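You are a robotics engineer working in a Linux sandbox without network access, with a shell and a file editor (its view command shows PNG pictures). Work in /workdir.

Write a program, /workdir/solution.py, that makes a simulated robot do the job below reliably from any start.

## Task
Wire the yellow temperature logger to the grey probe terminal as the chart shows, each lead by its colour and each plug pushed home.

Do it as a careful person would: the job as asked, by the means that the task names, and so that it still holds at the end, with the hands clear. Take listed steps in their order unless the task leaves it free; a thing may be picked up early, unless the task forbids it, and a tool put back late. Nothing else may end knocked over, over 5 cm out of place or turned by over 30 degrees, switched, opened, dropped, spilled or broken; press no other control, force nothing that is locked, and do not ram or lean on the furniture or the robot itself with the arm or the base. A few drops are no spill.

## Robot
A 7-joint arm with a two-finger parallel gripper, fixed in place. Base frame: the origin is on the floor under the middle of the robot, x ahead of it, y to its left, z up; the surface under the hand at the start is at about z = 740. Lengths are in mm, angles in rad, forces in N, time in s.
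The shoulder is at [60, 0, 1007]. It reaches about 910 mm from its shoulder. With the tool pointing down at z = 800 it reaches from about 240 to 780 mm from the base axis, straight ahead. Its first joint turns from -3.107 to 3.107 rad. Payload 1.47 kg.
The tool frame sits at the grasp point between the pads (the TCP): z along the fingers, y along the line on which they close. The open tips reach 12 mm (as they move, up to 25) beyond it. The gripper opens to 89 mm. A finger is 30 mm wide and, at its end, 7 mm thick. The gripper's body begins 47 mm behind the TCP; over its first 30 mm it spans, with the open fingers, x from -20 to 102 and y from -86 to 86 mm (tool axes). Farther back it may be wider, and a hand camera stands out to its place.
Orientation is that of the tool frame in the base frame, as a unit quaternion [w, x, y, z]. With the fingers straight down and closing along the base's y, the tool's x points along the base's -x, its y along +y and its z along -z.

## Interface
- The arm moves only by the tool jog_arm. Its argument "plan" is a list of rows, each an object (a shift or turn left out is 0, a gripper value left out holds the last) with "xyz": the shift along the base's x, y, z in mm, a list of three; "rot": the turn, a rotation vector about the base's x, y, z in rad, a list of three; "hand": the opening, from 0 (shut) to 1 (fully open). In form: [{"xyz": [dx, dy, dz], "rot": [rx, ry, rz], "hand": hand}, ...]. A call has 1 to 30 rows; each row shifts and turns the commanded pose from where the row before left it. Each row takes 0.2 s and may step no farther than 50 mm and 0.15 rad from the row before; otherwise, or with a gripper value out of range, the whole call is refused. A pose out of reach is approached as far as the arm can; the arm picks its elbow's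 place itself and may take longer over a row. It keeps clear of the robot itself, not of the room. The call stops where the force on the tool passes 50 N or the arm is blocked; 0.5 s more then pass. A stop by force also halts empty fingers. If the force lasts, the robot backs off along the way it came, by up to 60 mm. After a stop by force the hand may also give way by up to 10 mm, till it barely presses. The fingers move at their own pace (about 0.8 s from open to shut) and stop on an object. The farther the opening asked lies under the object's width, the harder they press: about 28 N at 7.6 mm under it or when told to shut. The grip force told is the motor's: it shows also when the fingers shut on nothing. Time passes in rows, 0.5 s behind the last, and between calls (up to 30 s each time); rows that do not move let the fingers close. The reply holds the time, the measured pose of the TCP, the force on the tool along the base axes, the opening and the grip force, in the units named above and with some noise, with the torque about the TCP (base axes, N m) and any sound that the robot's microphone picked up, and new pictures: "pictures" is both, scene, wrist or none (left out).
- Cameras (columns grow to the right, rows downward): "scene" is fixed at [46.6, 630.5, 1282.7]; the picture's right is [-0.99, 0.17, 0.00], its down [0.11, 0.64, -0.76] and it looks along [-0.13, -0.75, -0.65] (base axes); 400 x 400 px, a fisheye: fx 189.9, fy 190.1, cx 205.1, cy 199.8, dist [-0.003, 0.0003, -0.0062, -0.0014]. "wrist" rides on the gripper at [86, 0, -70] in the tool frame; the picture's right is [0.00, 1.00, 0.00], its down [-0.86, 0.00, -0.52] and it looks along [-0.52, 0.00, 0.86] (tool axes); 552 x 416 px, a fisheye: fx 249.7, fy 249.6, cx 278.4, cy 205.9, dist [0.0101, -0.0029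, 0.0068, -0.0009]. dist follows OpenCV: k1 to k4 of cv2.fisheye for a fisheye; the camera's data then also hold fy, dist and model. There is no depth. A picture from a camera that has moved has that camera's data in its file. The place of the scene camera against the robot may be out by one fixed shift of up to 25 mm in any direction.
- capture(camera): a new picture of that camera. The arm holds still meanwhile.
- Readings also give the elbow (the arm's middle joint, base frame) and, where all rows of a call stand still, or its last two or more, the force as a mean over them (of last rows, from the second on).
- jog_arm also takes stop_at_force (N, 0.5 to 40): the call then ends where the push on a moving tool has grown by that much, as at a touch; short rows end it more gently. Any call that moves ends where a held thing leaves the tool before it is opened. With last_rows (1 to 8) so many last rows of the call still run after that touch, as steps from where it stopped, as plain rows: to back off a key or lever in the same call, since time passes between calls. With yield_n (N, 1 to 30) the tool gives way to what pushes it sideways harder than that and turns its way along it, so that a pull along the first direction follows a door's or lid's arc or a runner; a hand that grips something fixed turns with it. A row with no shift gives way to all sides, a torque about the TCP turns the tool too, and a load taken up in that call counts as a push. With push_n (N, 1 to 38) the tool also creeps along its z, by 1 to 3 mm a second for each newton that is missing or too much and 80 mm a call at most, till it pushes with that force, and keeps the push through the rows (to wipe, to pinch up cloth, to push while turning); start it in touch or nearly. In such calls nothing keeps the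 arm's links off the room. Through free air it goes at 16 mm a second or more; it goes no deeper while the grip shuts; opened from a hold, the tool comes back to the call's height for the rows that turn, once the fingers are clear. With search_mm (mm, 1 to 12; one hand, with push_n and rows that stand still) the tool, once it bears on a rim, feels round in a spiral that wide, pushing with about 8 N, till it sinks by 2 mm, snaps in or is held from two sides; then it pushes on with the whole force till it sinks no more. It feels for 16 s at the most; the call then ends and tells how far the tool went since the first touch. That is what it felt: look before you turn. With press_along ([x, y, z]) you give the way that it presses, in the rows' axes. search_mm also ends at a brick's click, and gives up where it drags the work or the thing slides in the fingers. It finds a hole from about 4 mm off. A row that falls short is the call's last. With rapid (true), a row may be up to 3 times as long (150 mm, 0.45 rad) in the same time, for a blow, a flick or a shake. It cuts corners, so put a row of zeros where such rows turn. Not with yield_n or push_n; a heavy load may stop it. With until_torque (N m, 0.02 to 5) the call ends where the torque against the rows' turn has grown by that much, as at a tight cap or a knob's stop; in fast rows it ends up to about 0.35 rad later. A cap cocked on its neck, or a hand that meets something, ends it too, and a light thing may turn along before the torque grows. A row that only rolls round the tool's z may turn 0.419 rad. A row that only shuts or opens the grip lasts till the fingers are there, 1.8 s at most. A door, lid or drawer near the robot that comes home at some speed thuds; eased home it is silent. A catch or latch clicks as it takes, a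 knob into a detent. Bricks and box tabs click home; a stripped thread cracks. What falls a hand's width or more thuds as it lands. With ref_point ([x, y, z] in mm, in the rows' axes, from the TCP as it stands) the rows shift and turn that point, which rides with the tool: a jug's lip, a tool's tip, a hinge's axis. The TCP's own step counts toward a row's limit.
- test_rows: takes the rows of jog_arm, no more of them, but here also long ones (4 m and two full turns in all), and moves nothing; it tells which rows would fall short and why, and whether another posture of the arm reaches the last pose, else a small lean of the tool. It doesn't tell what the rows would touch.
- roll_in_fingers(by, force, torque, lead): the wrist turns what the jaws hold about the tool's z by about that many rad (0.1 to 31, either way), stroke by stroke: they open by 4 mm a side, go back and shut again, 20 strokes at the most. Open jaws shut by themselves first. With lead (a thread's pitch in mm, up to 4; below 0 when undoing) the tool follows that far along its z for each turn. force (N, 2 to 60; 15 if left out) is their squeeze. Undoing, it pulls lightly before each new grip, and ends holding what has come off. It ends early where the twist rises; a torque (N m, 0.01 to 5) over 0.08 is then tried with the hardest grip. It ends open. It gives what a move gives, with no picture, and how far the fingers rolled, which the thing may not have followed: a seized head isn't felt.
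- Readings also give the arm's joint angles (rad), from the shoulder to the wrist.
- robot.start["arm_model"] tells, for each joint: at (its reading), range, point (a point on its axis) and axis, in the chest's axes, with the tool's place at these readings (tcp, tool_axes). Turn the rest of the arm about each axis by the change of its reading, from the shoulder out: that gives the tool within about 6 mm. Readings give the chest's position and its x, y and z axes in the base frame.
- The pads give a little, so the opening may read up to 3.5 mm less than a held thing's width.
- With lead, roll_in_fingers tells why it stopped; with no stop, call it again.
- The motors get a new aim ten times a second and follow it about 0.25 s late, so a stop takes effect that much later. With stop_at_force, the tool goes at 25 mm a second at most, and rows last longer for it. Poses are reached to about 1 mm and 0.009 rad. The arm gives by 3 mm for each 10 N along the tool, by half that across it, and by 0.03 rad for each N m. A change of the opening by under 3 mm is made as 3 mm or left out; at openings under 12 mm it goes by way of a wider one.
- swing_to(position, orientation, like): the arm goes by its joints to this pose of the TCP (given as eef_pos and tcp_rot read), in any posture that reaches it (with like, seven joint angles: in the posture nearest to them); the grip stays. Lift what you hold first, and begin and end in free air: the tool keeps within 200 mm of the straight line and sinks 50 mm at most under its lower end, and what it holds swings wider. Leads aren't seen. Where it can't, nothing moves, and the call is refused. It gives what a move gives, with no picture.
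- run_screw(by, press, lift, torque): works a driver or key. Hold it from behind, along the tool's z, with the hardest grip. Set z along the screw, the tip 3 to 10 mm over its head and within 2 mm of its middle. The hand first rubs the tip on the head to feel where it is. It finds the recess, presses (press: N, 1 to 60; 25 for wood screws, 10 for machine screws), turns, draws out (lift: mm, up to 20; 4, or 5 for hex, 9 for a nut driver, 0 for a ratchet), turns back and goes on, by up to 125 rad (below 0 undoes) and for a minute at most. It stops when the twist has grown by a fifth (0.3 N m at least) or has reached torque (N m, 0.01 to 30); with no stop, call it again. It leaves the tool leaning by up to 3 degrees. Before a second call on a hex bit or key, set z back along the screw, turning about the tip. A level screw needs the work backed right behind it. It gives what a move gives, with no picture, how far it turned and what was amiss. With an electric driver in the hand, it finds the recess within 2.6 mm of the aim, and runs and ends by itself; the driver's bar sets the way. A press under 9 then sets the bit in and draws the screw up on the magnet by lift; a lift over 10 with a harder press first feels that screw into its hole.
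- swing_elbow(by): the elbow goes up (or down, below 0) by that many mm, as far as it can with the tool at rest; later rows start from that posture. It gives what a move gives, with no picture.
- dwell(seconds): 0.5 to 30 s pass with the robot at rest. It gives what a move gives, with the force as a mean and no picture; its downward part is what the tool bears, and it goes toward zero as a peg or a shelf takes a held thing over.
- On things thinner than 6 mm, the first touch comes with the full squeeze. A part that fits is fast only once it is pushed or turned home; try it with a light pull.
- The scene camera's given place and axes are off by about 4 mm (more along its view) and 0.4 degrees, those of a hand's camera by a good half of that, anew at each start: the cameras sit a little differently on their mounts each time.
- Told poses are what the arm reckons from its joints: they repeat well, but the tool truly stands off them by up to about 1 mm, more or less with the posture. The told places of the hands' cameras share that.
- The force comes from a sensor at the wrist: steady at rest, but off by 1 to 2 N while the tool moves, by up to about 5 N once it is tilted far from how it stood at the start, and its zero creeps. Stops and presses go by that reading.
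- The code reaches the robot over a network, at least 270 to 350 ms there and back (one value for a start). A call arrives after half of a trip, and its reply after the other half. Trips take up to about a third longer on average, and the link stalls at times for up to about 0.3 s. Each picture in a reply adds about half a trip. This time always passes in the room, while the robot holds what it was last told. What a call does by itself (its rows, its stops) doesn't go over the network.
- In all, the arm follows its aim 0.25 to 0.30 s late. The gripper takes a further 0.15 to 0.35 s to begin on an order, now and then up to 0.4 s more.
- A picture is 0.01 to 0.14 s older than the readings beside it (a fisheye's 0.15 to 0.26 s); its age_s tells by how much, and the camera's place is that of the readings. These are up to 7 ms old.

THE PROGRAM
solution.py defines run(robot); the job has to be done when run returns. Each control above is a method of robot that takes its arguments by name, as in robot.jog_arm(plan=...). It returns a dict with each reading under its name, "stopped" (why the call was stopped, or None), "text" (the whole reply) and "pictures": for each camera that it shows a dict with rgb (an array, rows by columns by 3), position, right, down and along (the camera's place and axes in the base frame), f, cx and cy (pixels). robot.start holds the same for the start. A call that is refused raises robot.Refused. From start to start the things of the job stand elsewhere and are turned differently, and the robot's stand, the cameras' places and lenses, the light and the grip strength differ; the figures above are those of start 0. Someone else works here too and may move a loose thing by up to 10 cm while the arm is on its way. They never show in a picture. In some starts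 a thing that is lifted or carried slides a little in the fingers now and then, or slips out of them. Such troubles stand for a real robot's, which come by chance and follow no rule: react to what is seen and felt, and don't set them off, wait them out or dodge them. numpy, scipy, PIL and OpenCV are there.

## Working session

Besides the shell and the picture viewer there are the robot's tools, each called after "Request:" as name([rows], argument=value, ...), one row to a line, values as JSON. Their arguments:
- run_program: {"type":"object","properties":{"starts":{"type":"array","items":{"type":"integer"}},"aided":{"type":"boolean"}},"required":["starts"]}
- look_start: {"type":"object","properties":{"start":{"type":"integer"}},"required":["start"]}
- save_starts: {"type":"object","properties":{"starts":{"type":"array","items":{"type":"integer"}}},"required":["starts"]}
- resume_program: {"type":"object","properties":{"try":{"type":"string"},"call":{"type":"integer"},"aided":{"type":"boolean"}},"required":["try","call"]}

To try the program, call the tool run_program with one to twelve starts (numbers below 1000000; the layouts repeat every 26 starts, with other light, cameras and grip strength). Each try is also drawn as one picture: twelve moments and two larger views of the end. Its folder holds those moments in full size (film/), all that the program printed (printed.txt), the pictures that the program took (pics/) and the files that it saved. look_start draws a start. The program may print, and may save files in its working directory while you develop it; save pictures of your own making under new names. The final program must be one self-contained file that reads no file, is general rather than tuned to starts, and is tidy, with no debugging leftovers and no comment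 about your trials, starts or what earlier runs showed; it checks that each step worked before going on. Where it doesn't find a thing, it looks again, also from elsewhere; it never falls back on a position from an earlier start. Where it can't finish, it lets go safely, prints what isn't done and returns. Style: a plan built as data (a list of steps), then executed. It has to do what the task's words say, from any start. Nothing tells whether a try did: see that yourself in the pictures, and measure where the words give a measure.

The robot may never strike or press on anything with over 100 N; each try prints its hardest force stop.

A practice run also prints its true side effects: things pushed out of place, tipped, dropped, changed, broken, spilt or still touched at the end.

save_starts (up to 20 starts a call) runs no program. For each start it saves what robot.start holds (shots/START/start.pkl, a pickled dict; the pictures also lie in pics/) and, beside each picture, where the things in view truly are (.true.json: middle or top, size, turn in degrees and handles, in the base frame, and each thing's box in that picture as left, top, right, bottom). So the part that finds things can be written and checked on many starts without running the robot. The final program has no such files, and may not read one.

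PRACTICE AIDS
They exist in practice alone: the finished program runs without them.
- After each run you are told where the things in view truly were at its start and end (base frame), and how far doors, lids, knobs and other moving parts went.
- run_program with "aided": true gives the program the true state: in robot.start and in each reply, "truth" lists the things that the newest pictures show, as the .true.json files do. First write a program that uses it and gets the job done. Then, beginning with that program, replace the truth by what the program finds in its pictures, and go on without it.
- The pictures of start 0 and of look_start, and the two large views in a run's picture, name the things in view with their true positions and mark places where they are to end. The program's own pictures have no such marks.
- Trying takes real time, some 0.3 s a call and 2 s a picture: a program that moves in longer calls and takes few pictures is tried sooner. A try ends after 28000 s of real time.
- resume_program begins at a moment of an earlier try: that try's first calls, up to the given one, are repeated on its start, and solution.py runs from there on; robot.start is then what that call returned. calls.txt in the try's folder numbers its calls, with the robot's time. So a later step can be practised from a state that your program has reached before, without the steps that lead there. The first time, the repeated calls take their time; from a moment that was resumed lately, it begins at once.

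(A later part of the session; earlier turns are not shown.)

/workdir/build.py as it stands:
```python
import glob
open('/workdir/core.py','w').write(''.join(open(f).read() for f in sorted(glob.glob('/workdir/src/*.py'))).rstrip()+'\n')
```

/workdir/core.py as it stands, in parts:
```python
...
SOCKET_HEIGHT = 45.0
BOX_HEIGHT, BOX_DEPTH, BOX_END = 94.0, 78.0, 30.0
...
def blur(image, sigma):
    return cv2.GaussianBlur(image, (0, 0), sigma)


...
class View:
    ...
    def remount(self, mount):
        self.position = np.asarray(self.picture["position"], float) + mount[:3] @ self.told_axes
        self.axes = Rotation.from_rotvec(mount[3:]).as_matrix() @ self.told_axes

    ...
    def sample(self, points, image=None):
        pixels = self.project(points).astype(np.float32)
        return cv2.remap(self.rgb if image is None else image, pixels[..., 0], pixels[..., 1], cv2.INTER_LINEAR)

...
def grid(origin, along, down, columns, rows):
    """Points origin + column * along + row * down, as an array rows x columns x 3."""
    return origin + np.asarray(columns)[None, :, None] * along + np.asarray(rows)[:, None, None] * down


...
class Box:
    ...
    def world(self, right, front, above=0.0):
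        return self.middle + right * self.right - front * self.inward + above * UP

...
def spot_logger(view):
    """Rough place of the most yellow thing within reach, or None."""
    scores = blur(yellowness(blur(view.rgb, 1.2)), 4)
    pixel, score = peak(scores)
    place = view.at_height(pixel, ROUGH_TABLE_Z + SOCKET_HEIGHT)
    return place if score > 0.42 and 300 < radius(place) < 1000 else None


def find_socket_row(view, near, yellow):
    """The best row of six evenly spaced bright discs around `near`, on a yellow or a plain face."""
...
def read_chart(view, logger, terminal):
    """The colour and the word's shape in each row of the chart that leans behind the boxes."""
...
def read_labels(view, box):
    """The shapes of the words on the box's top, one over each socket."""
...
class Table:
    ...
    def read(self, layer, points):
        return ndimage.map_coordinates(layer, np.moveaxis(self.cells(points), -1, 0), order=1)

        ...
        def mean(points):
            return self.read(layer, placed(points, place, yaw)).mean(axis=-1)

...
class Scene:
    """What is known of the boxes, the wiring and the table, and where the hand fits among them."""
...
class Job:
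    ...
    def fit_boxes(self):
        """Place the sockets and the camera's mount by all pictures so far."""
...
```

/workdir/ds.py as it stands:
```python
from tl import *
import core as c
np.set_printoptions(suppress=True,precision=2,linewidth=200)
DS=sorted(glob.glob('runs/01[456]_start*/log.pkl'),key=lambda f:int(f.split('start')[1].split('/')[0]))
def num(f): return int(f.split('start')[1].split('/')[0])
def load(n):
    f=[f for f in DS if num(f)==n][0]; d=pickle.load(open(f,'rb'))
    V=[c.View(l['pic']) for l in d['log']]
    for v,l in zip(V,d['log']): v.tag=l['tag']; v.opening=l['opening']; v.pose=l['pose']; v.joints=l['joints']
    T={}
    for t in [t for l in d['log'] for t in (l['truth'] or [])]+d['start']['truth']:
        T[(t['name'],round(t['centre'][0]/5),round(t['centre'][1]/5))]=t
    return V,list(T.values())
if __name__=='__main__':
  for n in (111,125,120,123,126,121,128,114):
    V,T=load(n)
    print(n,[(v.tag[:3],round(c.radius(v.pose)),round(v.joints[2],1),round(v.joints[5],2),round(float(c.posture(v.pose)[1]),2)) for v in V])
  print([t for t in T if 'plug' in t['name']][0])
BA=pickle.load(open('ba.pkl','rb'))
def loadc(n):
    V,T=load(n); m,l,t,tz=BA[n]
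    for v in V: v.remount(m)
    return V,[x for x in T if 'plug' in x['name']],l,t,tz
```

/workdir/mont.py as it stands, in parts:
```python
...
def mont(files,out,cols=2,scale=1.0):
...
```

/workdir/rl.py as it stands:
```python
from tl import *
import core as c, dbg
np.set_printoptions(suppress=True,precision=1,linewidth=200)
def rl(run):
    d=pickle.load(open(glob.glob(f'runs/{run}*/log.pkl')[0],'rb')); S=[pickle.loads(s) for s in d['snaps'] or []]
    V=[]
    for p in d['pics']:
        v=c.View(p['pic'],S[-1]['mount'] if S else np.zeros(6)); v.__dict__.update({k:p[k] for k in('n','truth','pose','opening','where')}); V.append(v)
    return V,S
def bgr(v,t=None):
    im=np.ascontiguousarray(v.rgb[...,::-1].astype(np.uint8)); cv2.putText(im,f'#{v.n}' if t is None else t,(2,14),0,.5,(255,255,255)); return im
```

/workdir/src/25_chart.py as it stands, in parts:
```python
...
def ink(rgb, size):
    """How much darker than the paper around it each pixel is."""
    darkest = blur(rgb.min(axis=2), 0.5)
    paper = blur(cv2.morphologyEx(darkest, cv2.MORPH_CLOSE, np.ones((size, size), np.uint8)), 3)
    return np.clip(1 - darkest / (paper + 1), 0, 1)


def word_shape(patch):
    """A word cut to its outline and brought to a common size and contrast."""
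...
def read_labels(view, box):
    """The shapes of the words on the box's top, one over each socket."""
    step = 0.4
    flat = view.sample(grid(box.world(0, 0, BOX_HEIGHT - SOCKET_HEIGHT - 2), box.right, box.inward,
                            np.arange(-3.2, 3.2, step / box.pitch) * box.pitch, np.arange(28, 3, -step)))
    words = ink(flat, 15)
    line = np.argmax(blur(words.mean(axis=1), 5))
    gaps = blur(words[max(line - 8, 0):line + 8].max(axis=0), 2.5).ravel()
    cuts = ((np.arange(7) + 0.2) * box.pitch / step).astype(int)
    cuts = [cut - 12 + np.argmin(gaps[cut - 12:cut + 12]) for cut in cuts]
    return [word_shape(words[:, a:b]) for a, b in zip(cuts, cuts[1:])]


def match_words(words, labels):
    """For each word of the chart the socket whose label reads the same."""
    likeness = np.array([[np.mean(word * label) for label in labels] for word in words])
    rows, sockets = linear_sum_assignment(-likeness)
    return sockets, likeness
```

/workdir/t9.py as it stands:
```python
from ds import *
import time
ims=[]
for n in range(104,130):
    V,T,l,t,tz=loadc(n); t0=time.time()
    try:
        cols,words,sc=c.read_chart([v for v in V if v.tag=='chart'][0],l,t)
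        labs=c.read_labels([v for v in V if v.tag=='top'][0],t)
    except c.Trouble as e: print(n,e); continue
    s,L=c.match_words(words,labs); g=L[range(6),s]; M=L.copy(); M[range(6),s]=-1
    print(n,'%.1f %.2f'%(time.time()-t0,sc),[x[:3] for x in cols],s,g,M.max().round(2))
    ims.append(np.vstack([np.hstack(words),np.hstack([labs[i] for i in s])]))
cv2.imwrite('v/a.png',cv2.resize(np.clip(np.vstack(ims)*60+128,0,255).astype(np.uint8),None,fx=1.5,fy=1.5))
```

View /workdir/v/a.png

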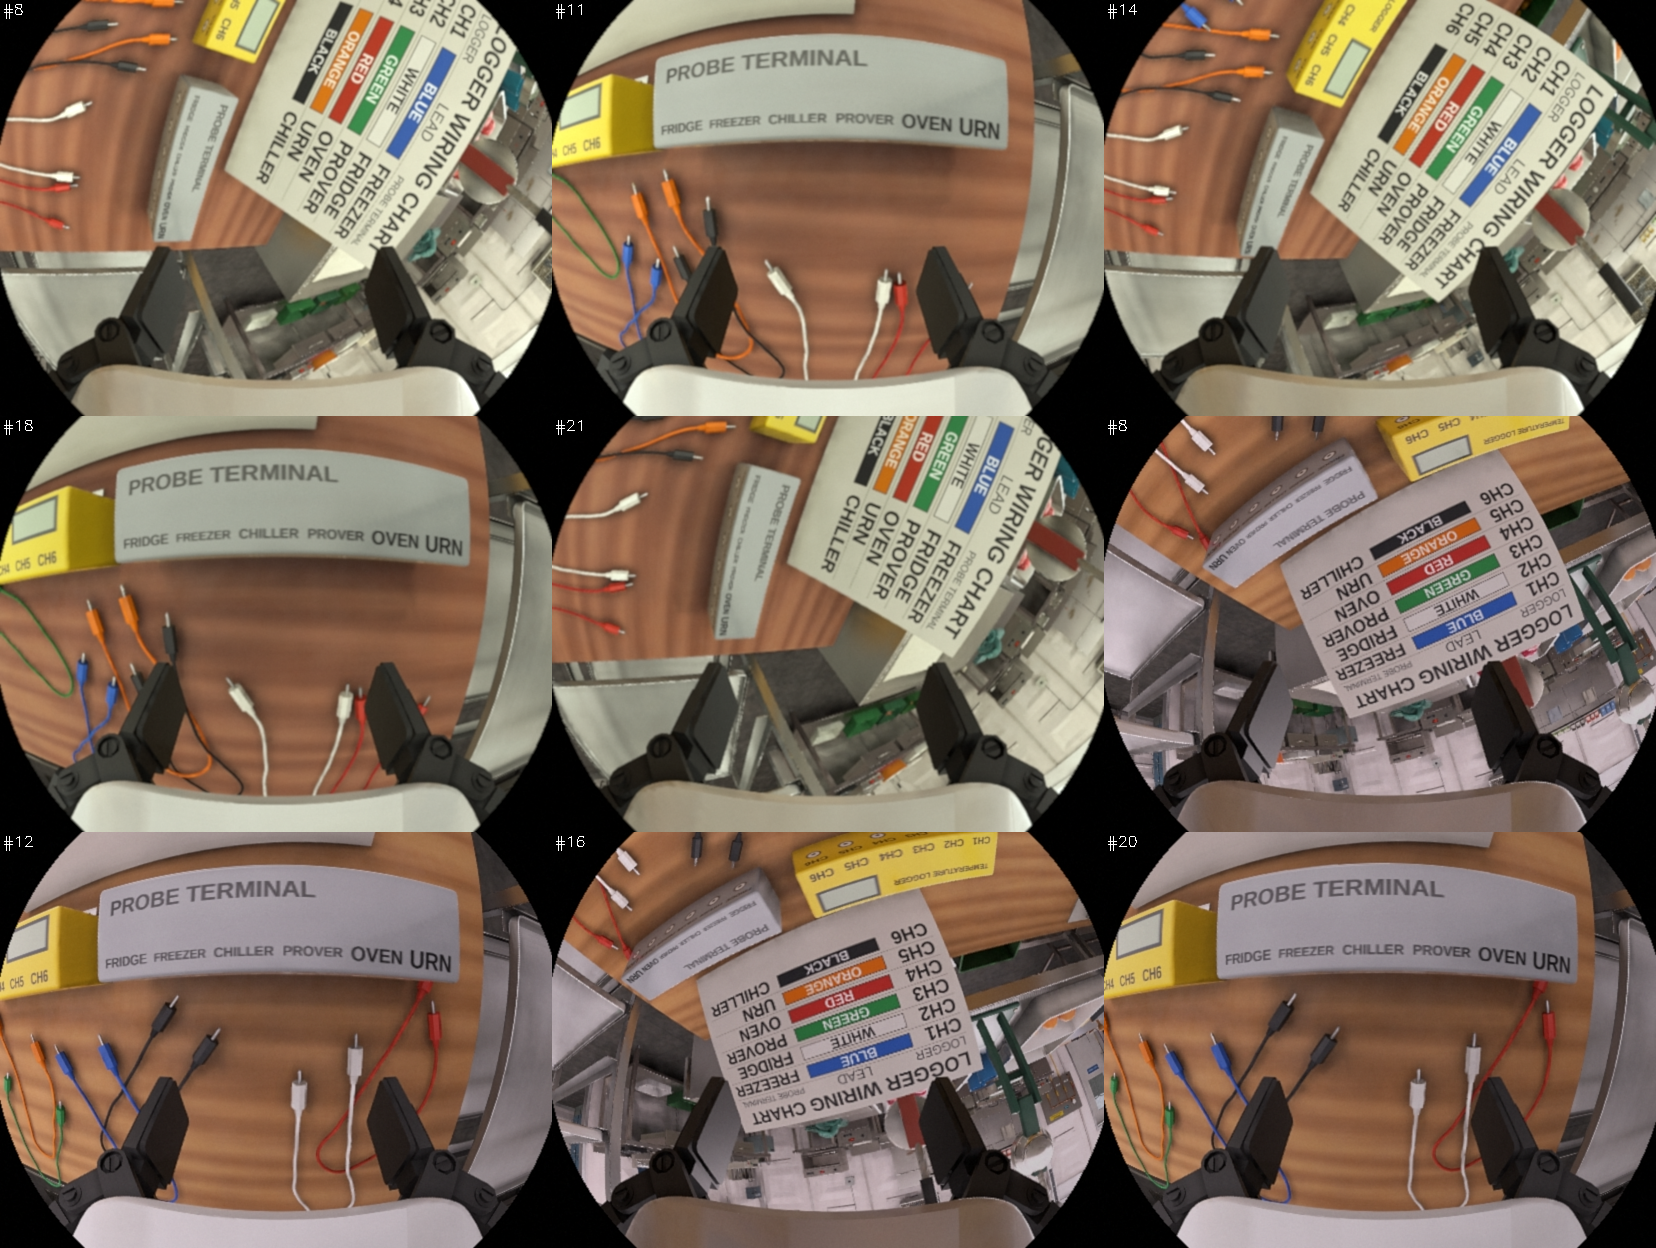

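```bash
cd /workdir && cat > t15.py <<'E'
from rl import *
ims=[]
for run in ('017_start104','017_start109','017_start113'):
    V,S=rl(run)
    class J(c.Job):
        def __init__(s): pass
    j=J(); j.scene=c.Scene(); j.arm=J(); j.views=V[:3]
    for v in V: v.remount(np.zeros(6))
    l=c.find_socket_row(V[0],c.spot_logger(V[0]),True); t=c.find_socket_row(V[2],l.world(300,0),False)
    j.scene.boxes={'logger':l,'terminal':t}; j.fit_boxes(); l,t=j.scene.boxes.values(); print(j.arm.mount*[1,1,1,57,57,57],t, S[0]['boxes']['terminal'] if S else '',S[0]['mount']*[1,1,1,57,57,57] if S else '')
    for v in V: v.remount(j.arm.mount)
    v=V[4]; box=t; step=.4
    f=v.sample(c.grid(box.world(0, 0, 47), box.right, box.inward,np.arange(-3.2, 3.2, step / box.pitch) * box.pitch, np.arange(28, 3, -step)))[...,::-1].astype(np.uint8)
    g=np.zeros((150,700,3),np.uint8); g[:f.shape[0],:f.shape[1]]=f
    try:
        cols,words,sc=c.read_chart(V[3],l,t); g[100:116,:576]=np.clip(np.hstack(words)*60+128,0,255)[...,None]
        labs=c.read_labels(v,t); g[116:132,:576]=np.clip(np.hstack([labs[i] for i in [1,0,3,4,5,2]])*60+128,0,255)[...,None]
    except Exception as e: print(e)
    ims.append(g)
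mont(ims,'v/a.png',1,1.5)
E
python3 t15.py
```

```text
[ 0.8  0.8  0.9 -0.2 -0.3  0.1] Box(middle=array([761.7, 137.7, 787.3]), yaw=np.float64(0.7726288034553097), pitch=np.float64(39.515131711736686))  
[ 0.9  0.5  1.4  0.1 -0.1  0.1] Box(middle=array([592.2,  -4.4, 790. ]), yaw=np.float64(-0.03871672625464972), pitch=np.float64(40.26157454971126)) Box(middle=array([593.9,  -5.2, 789.5]), yaw=np.float64(-0.038666602505693176), pitch=np.float64(40.34132372403156)) [1.4 1.1 2.9 0.2 0.  0. ]
a word cannot be made out
[ 1.1 -0.7 -2.8  0.3 -0.4 -0.2] Box(middle=array([437.7, 454.6, 789. ]), yaw=np.float64(0.8175087089724385), pitch=np.float64(39.93892652222586)) Box(middle=array([437. , 453.1, 791.4]), yaw=np.float64(0.8176077274565522), pitch=np.float64(39.857055245150086)) [ 0.1  1.6 -5.2  0.  -0.3 -0.2]
```

View /workdir/v/a.png

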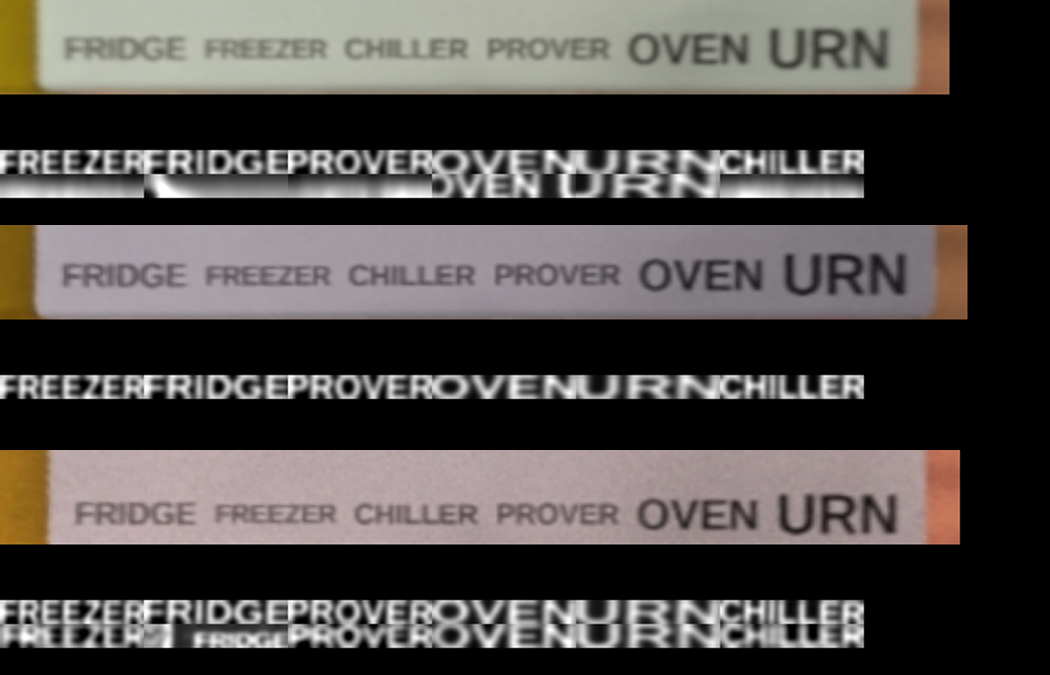

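```bash
cd /workdir && python3 - <<'E'
s=open('src/25_chart.py').read()
old=s[s.index("    step = 0.4\n"):s.index("def match_words")]
new='''    step = 0.4
    flat = view.sample(grid(box.world(0, 0, BOX_HEIGHT - SOCKET_HEIGHT - 2), box.right, box.inward,
                            np.arange(-4 * box.pitch, 4 * box.pitch, step), np.arange(42, -12, -step)))
    words = ink(flat, 15)
    cuts = (np.arange(1, 8) * box.pitch / step).astype(int)
    strokes = np.abs(np.diff(words[:, cuts[0]:cuts[-1]])).mean(axis=1)
    line = 40 + np.argmax(blur(strokes, 4)[40:-40])
    words = words[line - 18:line + 19]
    gaps = blur(words[10:-10].max(axis=0), 2.5).ravel()
    cuts = [cut - 12 + np.argmin(gaps[cut - 12:cut + 12]) for cut in cuts]
    return [word_shape(words[:, a:b]) for a, b in zip(cuts, cuts[1:])]


'''
open('src/25_chart.py','w').write(s.replace(old,new))
E
python3 build.py; python3 t15.py >/dev/null; python3 t9.py | cut -c1-200 | awk '{print $1,$10,$11,$12,$13,$14,$15,$16,$17,$18,$19,$20,$21,$22,$23}' | pr -2 -t -w 160; python3 t15.py | grep -v Box
```

```text
104 [1 0 3 4 5 2] [0.75 0.7 0.81 0.92 0.96 0.81] 0.47				117 [1 0 3 4 5 2] [0.85 0.74 0.84 0.96 0.94 0.76] 0.51
105 [1 0 3 4 5 2] [0.77 0.84 0.8 0.93 0.98 0.82] 0.41				118 [1 0 3 4 5 2] [0.73 0.73 0.81 0.96 0.97 0.79] 0.47
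106 [1 0 3 4 5 2] [0.86 0.87 0.85 0.94 0.99 0.83] 0.43				119 [1 0 3 4 5 2] [0.9 0.77 0.86 0.9 0.96 0.87] 0.41
107 [1 0 3 4 5 2] [0.94 0.91 0.92 0.96 0.97 0.93] 0.42				120 [1 0 3 4 5 2] [0.53 0.58 0.72 0.92 0.97 0.76] 0.42
108 [1 0 3 4 5 2] [0.89 0.91 0.91 0.96 0.97 0.93] 0.46				121 [1 0 3 4 5 2] [0.9 0.87 0.84 0.97 0.98 0.9 ] 0.45
109 [1 0 3 4 5 2] [0.87 0.79 0.92 0.98 0.98 0.91] 0.45				122 [1 0 3 4 5 2] [0.87 0.89 0.89 0.95 0.96 0.89] 0.46
110 [1 0 3 4 5 2] [0.82 0.88 0.84 0.93 0.97 0.91] 0.49				123 [1 0 3 4 5 2] [0.89 0.89 0.89 0.93 0.97 0.9 ] 0.47
111 [1 0 3 4 5 2] [0.83 0.76 0.85 0.96 0.98 0.86] 0.43				124 [1 0 3 4 5 2] [0.72 0.86 0.89 0.93 0.99 0.9 ] 0.34
112 [1 0 3 4 5 2] [0.89 0.9 0.92 0.97 0.99 0.91] 0.37				125 [1 0 3 4 5 2] [0.84 0.89 0.9 0.94 0.98 0.89] 0.41
113 [1 0 3 4 5 2] [0.85 0.82 0.83 0.9 0.96 0.89] 0.48				126 [1 0 3 4 5 2] [0.81 0.84 0.77 0.93 0.97 0.89] 0.44
114 [1 0 3 4 5 2] [0.73 0.79 0.83 0.93 0.98 0.84] 0.51				127 [1 0 3 4 5 2] [0.92 0.91 0.91 0.97 0.98 0.89] 0.45
115 [1 0 3 4 5 2] [0.8 0.82 0.83 0.96 0.98 0.85] 0.49				128 [1 0 3 4 5 2] [0.9 0.87 0.87 0.98 0.97 0.89] 0.45
116 [1 0 3 4 5 2] [0.88 0.89 0.89 0.95 0.98 0.89] 0.45				129 [1 0 3 4 5 2] [0.88 0.89 0.87 0.97 0.98 0.93] 0.39
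```

View /workdir/v/a.png

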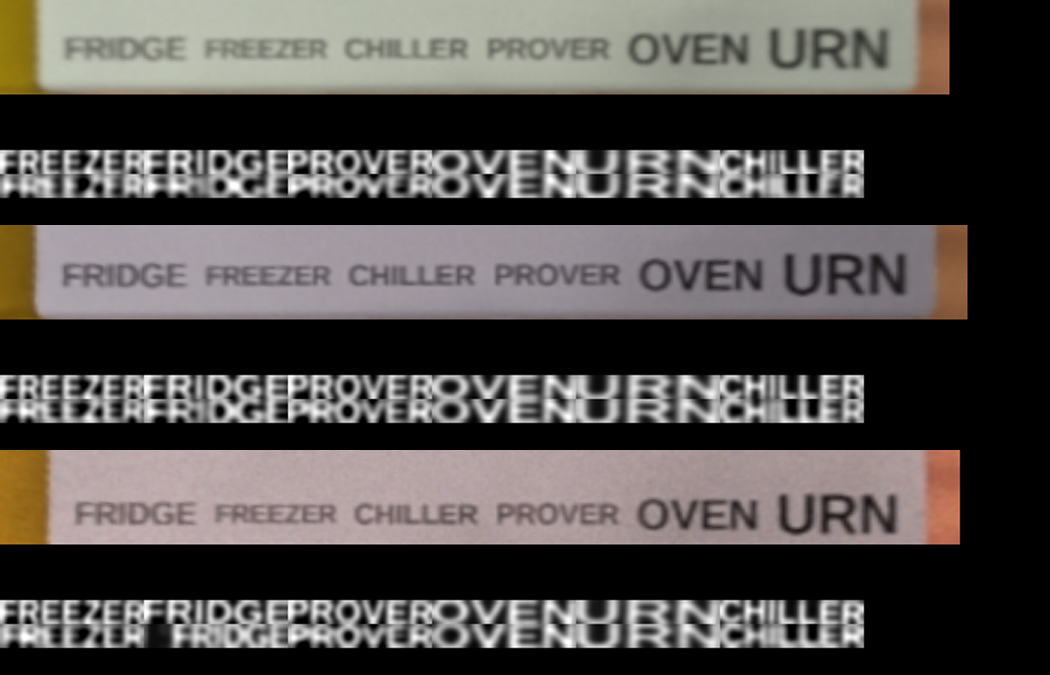

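```bash
cd /workdir && python3 - <<'E'
s=open('src/25_chart.py').read()
s=s.replace('''    words = words[line - 18:line + 19]
    gaps = blur(words[10:-10].max(axis=0), 2.5).ravel()
    cuts = [cut - 12 + np.argmin(gaps[cut - 12:cut + 12]) for cut in cuts]
    return [word_shape(words[:, a:b]) for''','''    blank = blur(flat[line - 8:line + 9].min(axis=(0, 2)), 2.5).ravel()
    cuts = [cut - 12 + np.argmax(blank[cut - 12:cut + 12]) for cut in cuts]
    return [word_shape(words[line - 18:line + 19, a:b]) for''')
open('src/25_chart.py','w').write(s)
E
python3 build.py; python3 t9.py | cut -c1-200 | awk '{print $1,$16,$17,$18,$19,$20,$21,$22,$23}' | pr -3 -t -w 160; 
python3 - <<'E'
from rl import *
for run in ('017_start109','017_start112','017_start113'):
    L=open(glob.glob(f'runs/{run}*/log.txt')[0]).read().split('\n')
    for l in L:
        if l.strip().startswith('held') and abs(float(l.split()[8]))<15 : print(run[-3:],l)
E
python3 - <<'E'
from rl import *
ims=[]
for run in ('017_start109','017_start112','017_start113'):
    V,S=rl(run)
    for v in V:
        if v.where=='carry': ims.append(bgr(v,run[-3:]+f' #{v.n} p{v.pose[4]:.2f}')[0:330,130:430])
print(len(ims)); mont(ims[:36],'v/a.png',9,.7)
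E
```

```text
104 [0.75 0.7 0.81 0.92 0.96 0.81] 0.47		     113 [0.85 0.82 0.83 0.9 0.96 0.89] 0.48		  122 [0.87 0.89 0.89 0.95 0.96 0.89] 0.46
105 [0.77 0.84 0.8 0.93 0.98 0.82] 0.41		     114 [0.73 0.79 0.83 0.93 0.98 0.84] 0.51		  123 [0.89 0.89 0.89 0.93 0.97 0.9 ] 0.47
106 [0.86 0.87 0.85 0.94 0.99 0.83] 0.43	     115 [0.8 0.82 0.83 0.96 0.98 0.85] 0.49		  124 [0.72 0.86 0.89 0.93 0.99 0.9 ] 0.34
107 [0.94 0.91 0.92 0.96 0.97 0.93] 0.42	     116 [0.88 0.89 0.89 0.95 0.98 0.89] 0.45		  125 [0.84 0.89 0.9 0.94 0.98 0.89] 0.41
108 [0.89 0.91 0.91 0.96 0.97 0.93] 0.46	     117 [0.85 0.74 0.84 0.96 0.94 0.76] 0.51		  126 [0.81 0.84 0.77 0.93 0.97 0.89] 0.44
109 [0.87 0.79 0.92 0.98 0.98 0.91] 0.45	     118 [0.73 0.73 0.81 0.96 0.97 0.79] 0.47		  127 [0.92 0.91 0.91 0.97 0.98 0.89] 0.45
110 [0.82 0.88 0.84 0.93 0.97 0.91] 0.49	     119 [0.9 0.77 0.86 0.9 0.96 0.87] 0.41		  128 [0.9 0.87 0.87 0.98 0.97 0.89] 0.45
111 [0.83 0.76 0.85 0.96 0.98 0.86] 0.43	     120 [0.53 0.58 0.72 0.92 0.97 0.76] 0.42		  129 [0.88 0.89 0.87 0.97 0.98 0.93] 0.39
112 [0.89 0.9 0.92 0.97 0.99 0.91] 0.37		     121 [0.9 0.87 0.84 0.97 0.98 0.9 ] 0.45
109    held white plug along -2.2 across -0.4 z -0.6 yaw -0.2 tilt 89
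109    held white plug along 0.0 across -0.5 z -1.1 yaw -0.5 tilt 91
109    held blue plug along -1.4 across -0.4 z -0.9 yaw 0.1 tilt 90
109    held orange plug along -1.7 across 0.1 z 0.1 yaw -0.0 tilt 91
109    held red plug along -1.3 across -0.0 z -0.7 yaw 1.0 tilt 91
109    held red plug along -0.7 across -0.4 z -1.4 yaw 0.2 tilt 90
109    held green plug along -1.8 across -0.4 z -0.5 yaw -0.3 tilt 90
112    held orange plug along -0.8 across -0.1 z -0.2 yaw 0.1 tilt 90
112    held orange plug along -1.3 across 0.3 z -1.0 yaw 0.7 tilt 91
112    held red plug along -2.3 across 0.3 z -1.3 yaw -0.3 tilt 90
112    held blue plug along -1.4 across 0.6 z -2.1 yaw 1.3 tilt 90
112    held red plug along -0.1 across 0.2 z -1.0 yaw 0.7 tilt 90
112    held white plug along -0.7 across 0.4 z -0.8 yaw -0.5 tilt 90
112    held white plug along -0.7 across -0.1 z -0.5 yaw -0.2 tilt 90
112    held green plug along -0.7 across 0.4 z -0.9 yaw -0.2 tilt 90
112    held green plug along -1.5 across 0.6 z -1.4 yaw 0.7 tilt 91
112    held black plug along -1.3 across 0.2 z -1.5 yaw 0.2 tilt 90
112    held black plug along -1.5 across -0.2 z -0.4 yaw -0.5 tilt 90
112    held blue plug along -0.9 across -0.0 z 1.8 yaw -31.0 tilt 74
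113    held blue plug along -1.6 across -0.2 z -1.8 yaw -0.7 tilt 90
113    held orange plug along -1.0 across 0.5 z -0.6 yaw -0.3 tilt 90
113    held white plug along -1.0 across -0.2 z -1.3 yaw 0.4 tilt 90
113    held orange plug along -1.4 across 0.4 z -0.8 yaw 1.3 tilt 90
113    held orange plug along -0.4 across 1.1 z -0.4 yaw 29.4 tilt 87
113    held red plug along 2.7 across -0.1 z -1.6 yaw 1.3 tilt 91
113    held green plug along 0.1 across -0.2 z -0.5 yaw 0.1 tilt 90
113    held green plug along -0.1 across 0.4 z -1.2 yaw 0.1 tilt 90
113    held red plug along -1.6 across -0.2 z -0.2 yaw -0.1 tilt 91
113    held red plug along -0.4 across -0.4 z -1.6 yaw -0.5 tilt 90
36
```

View /workdir/v/a.png

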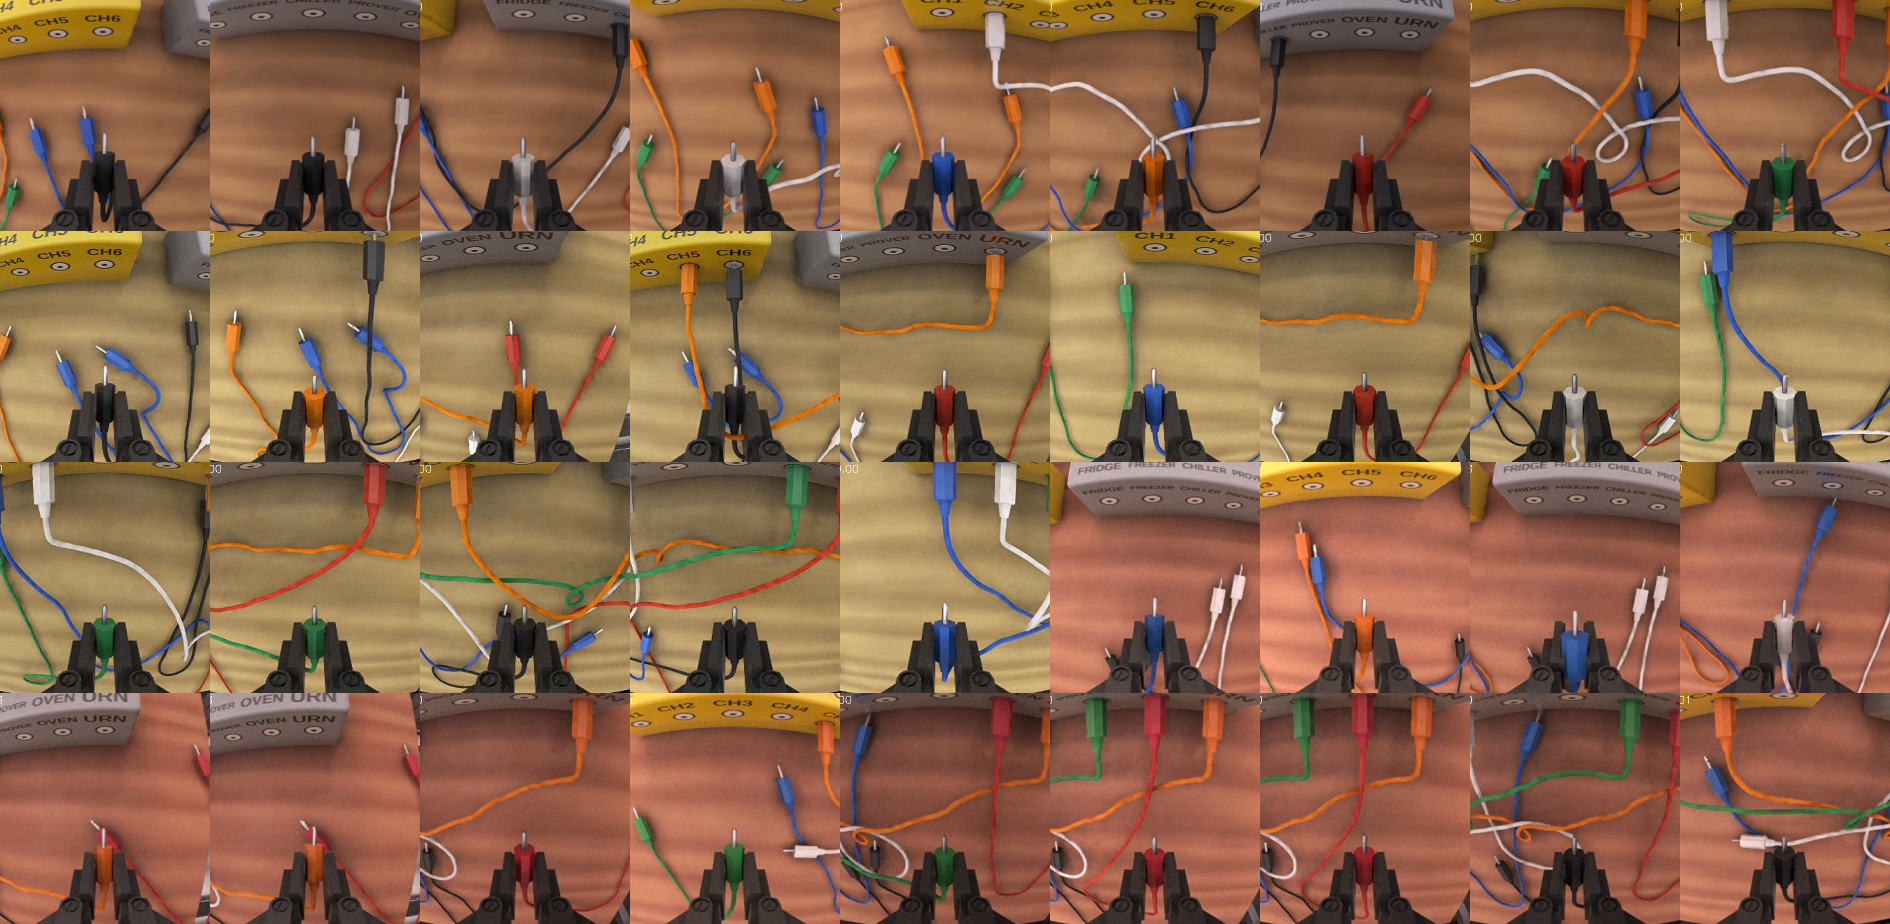

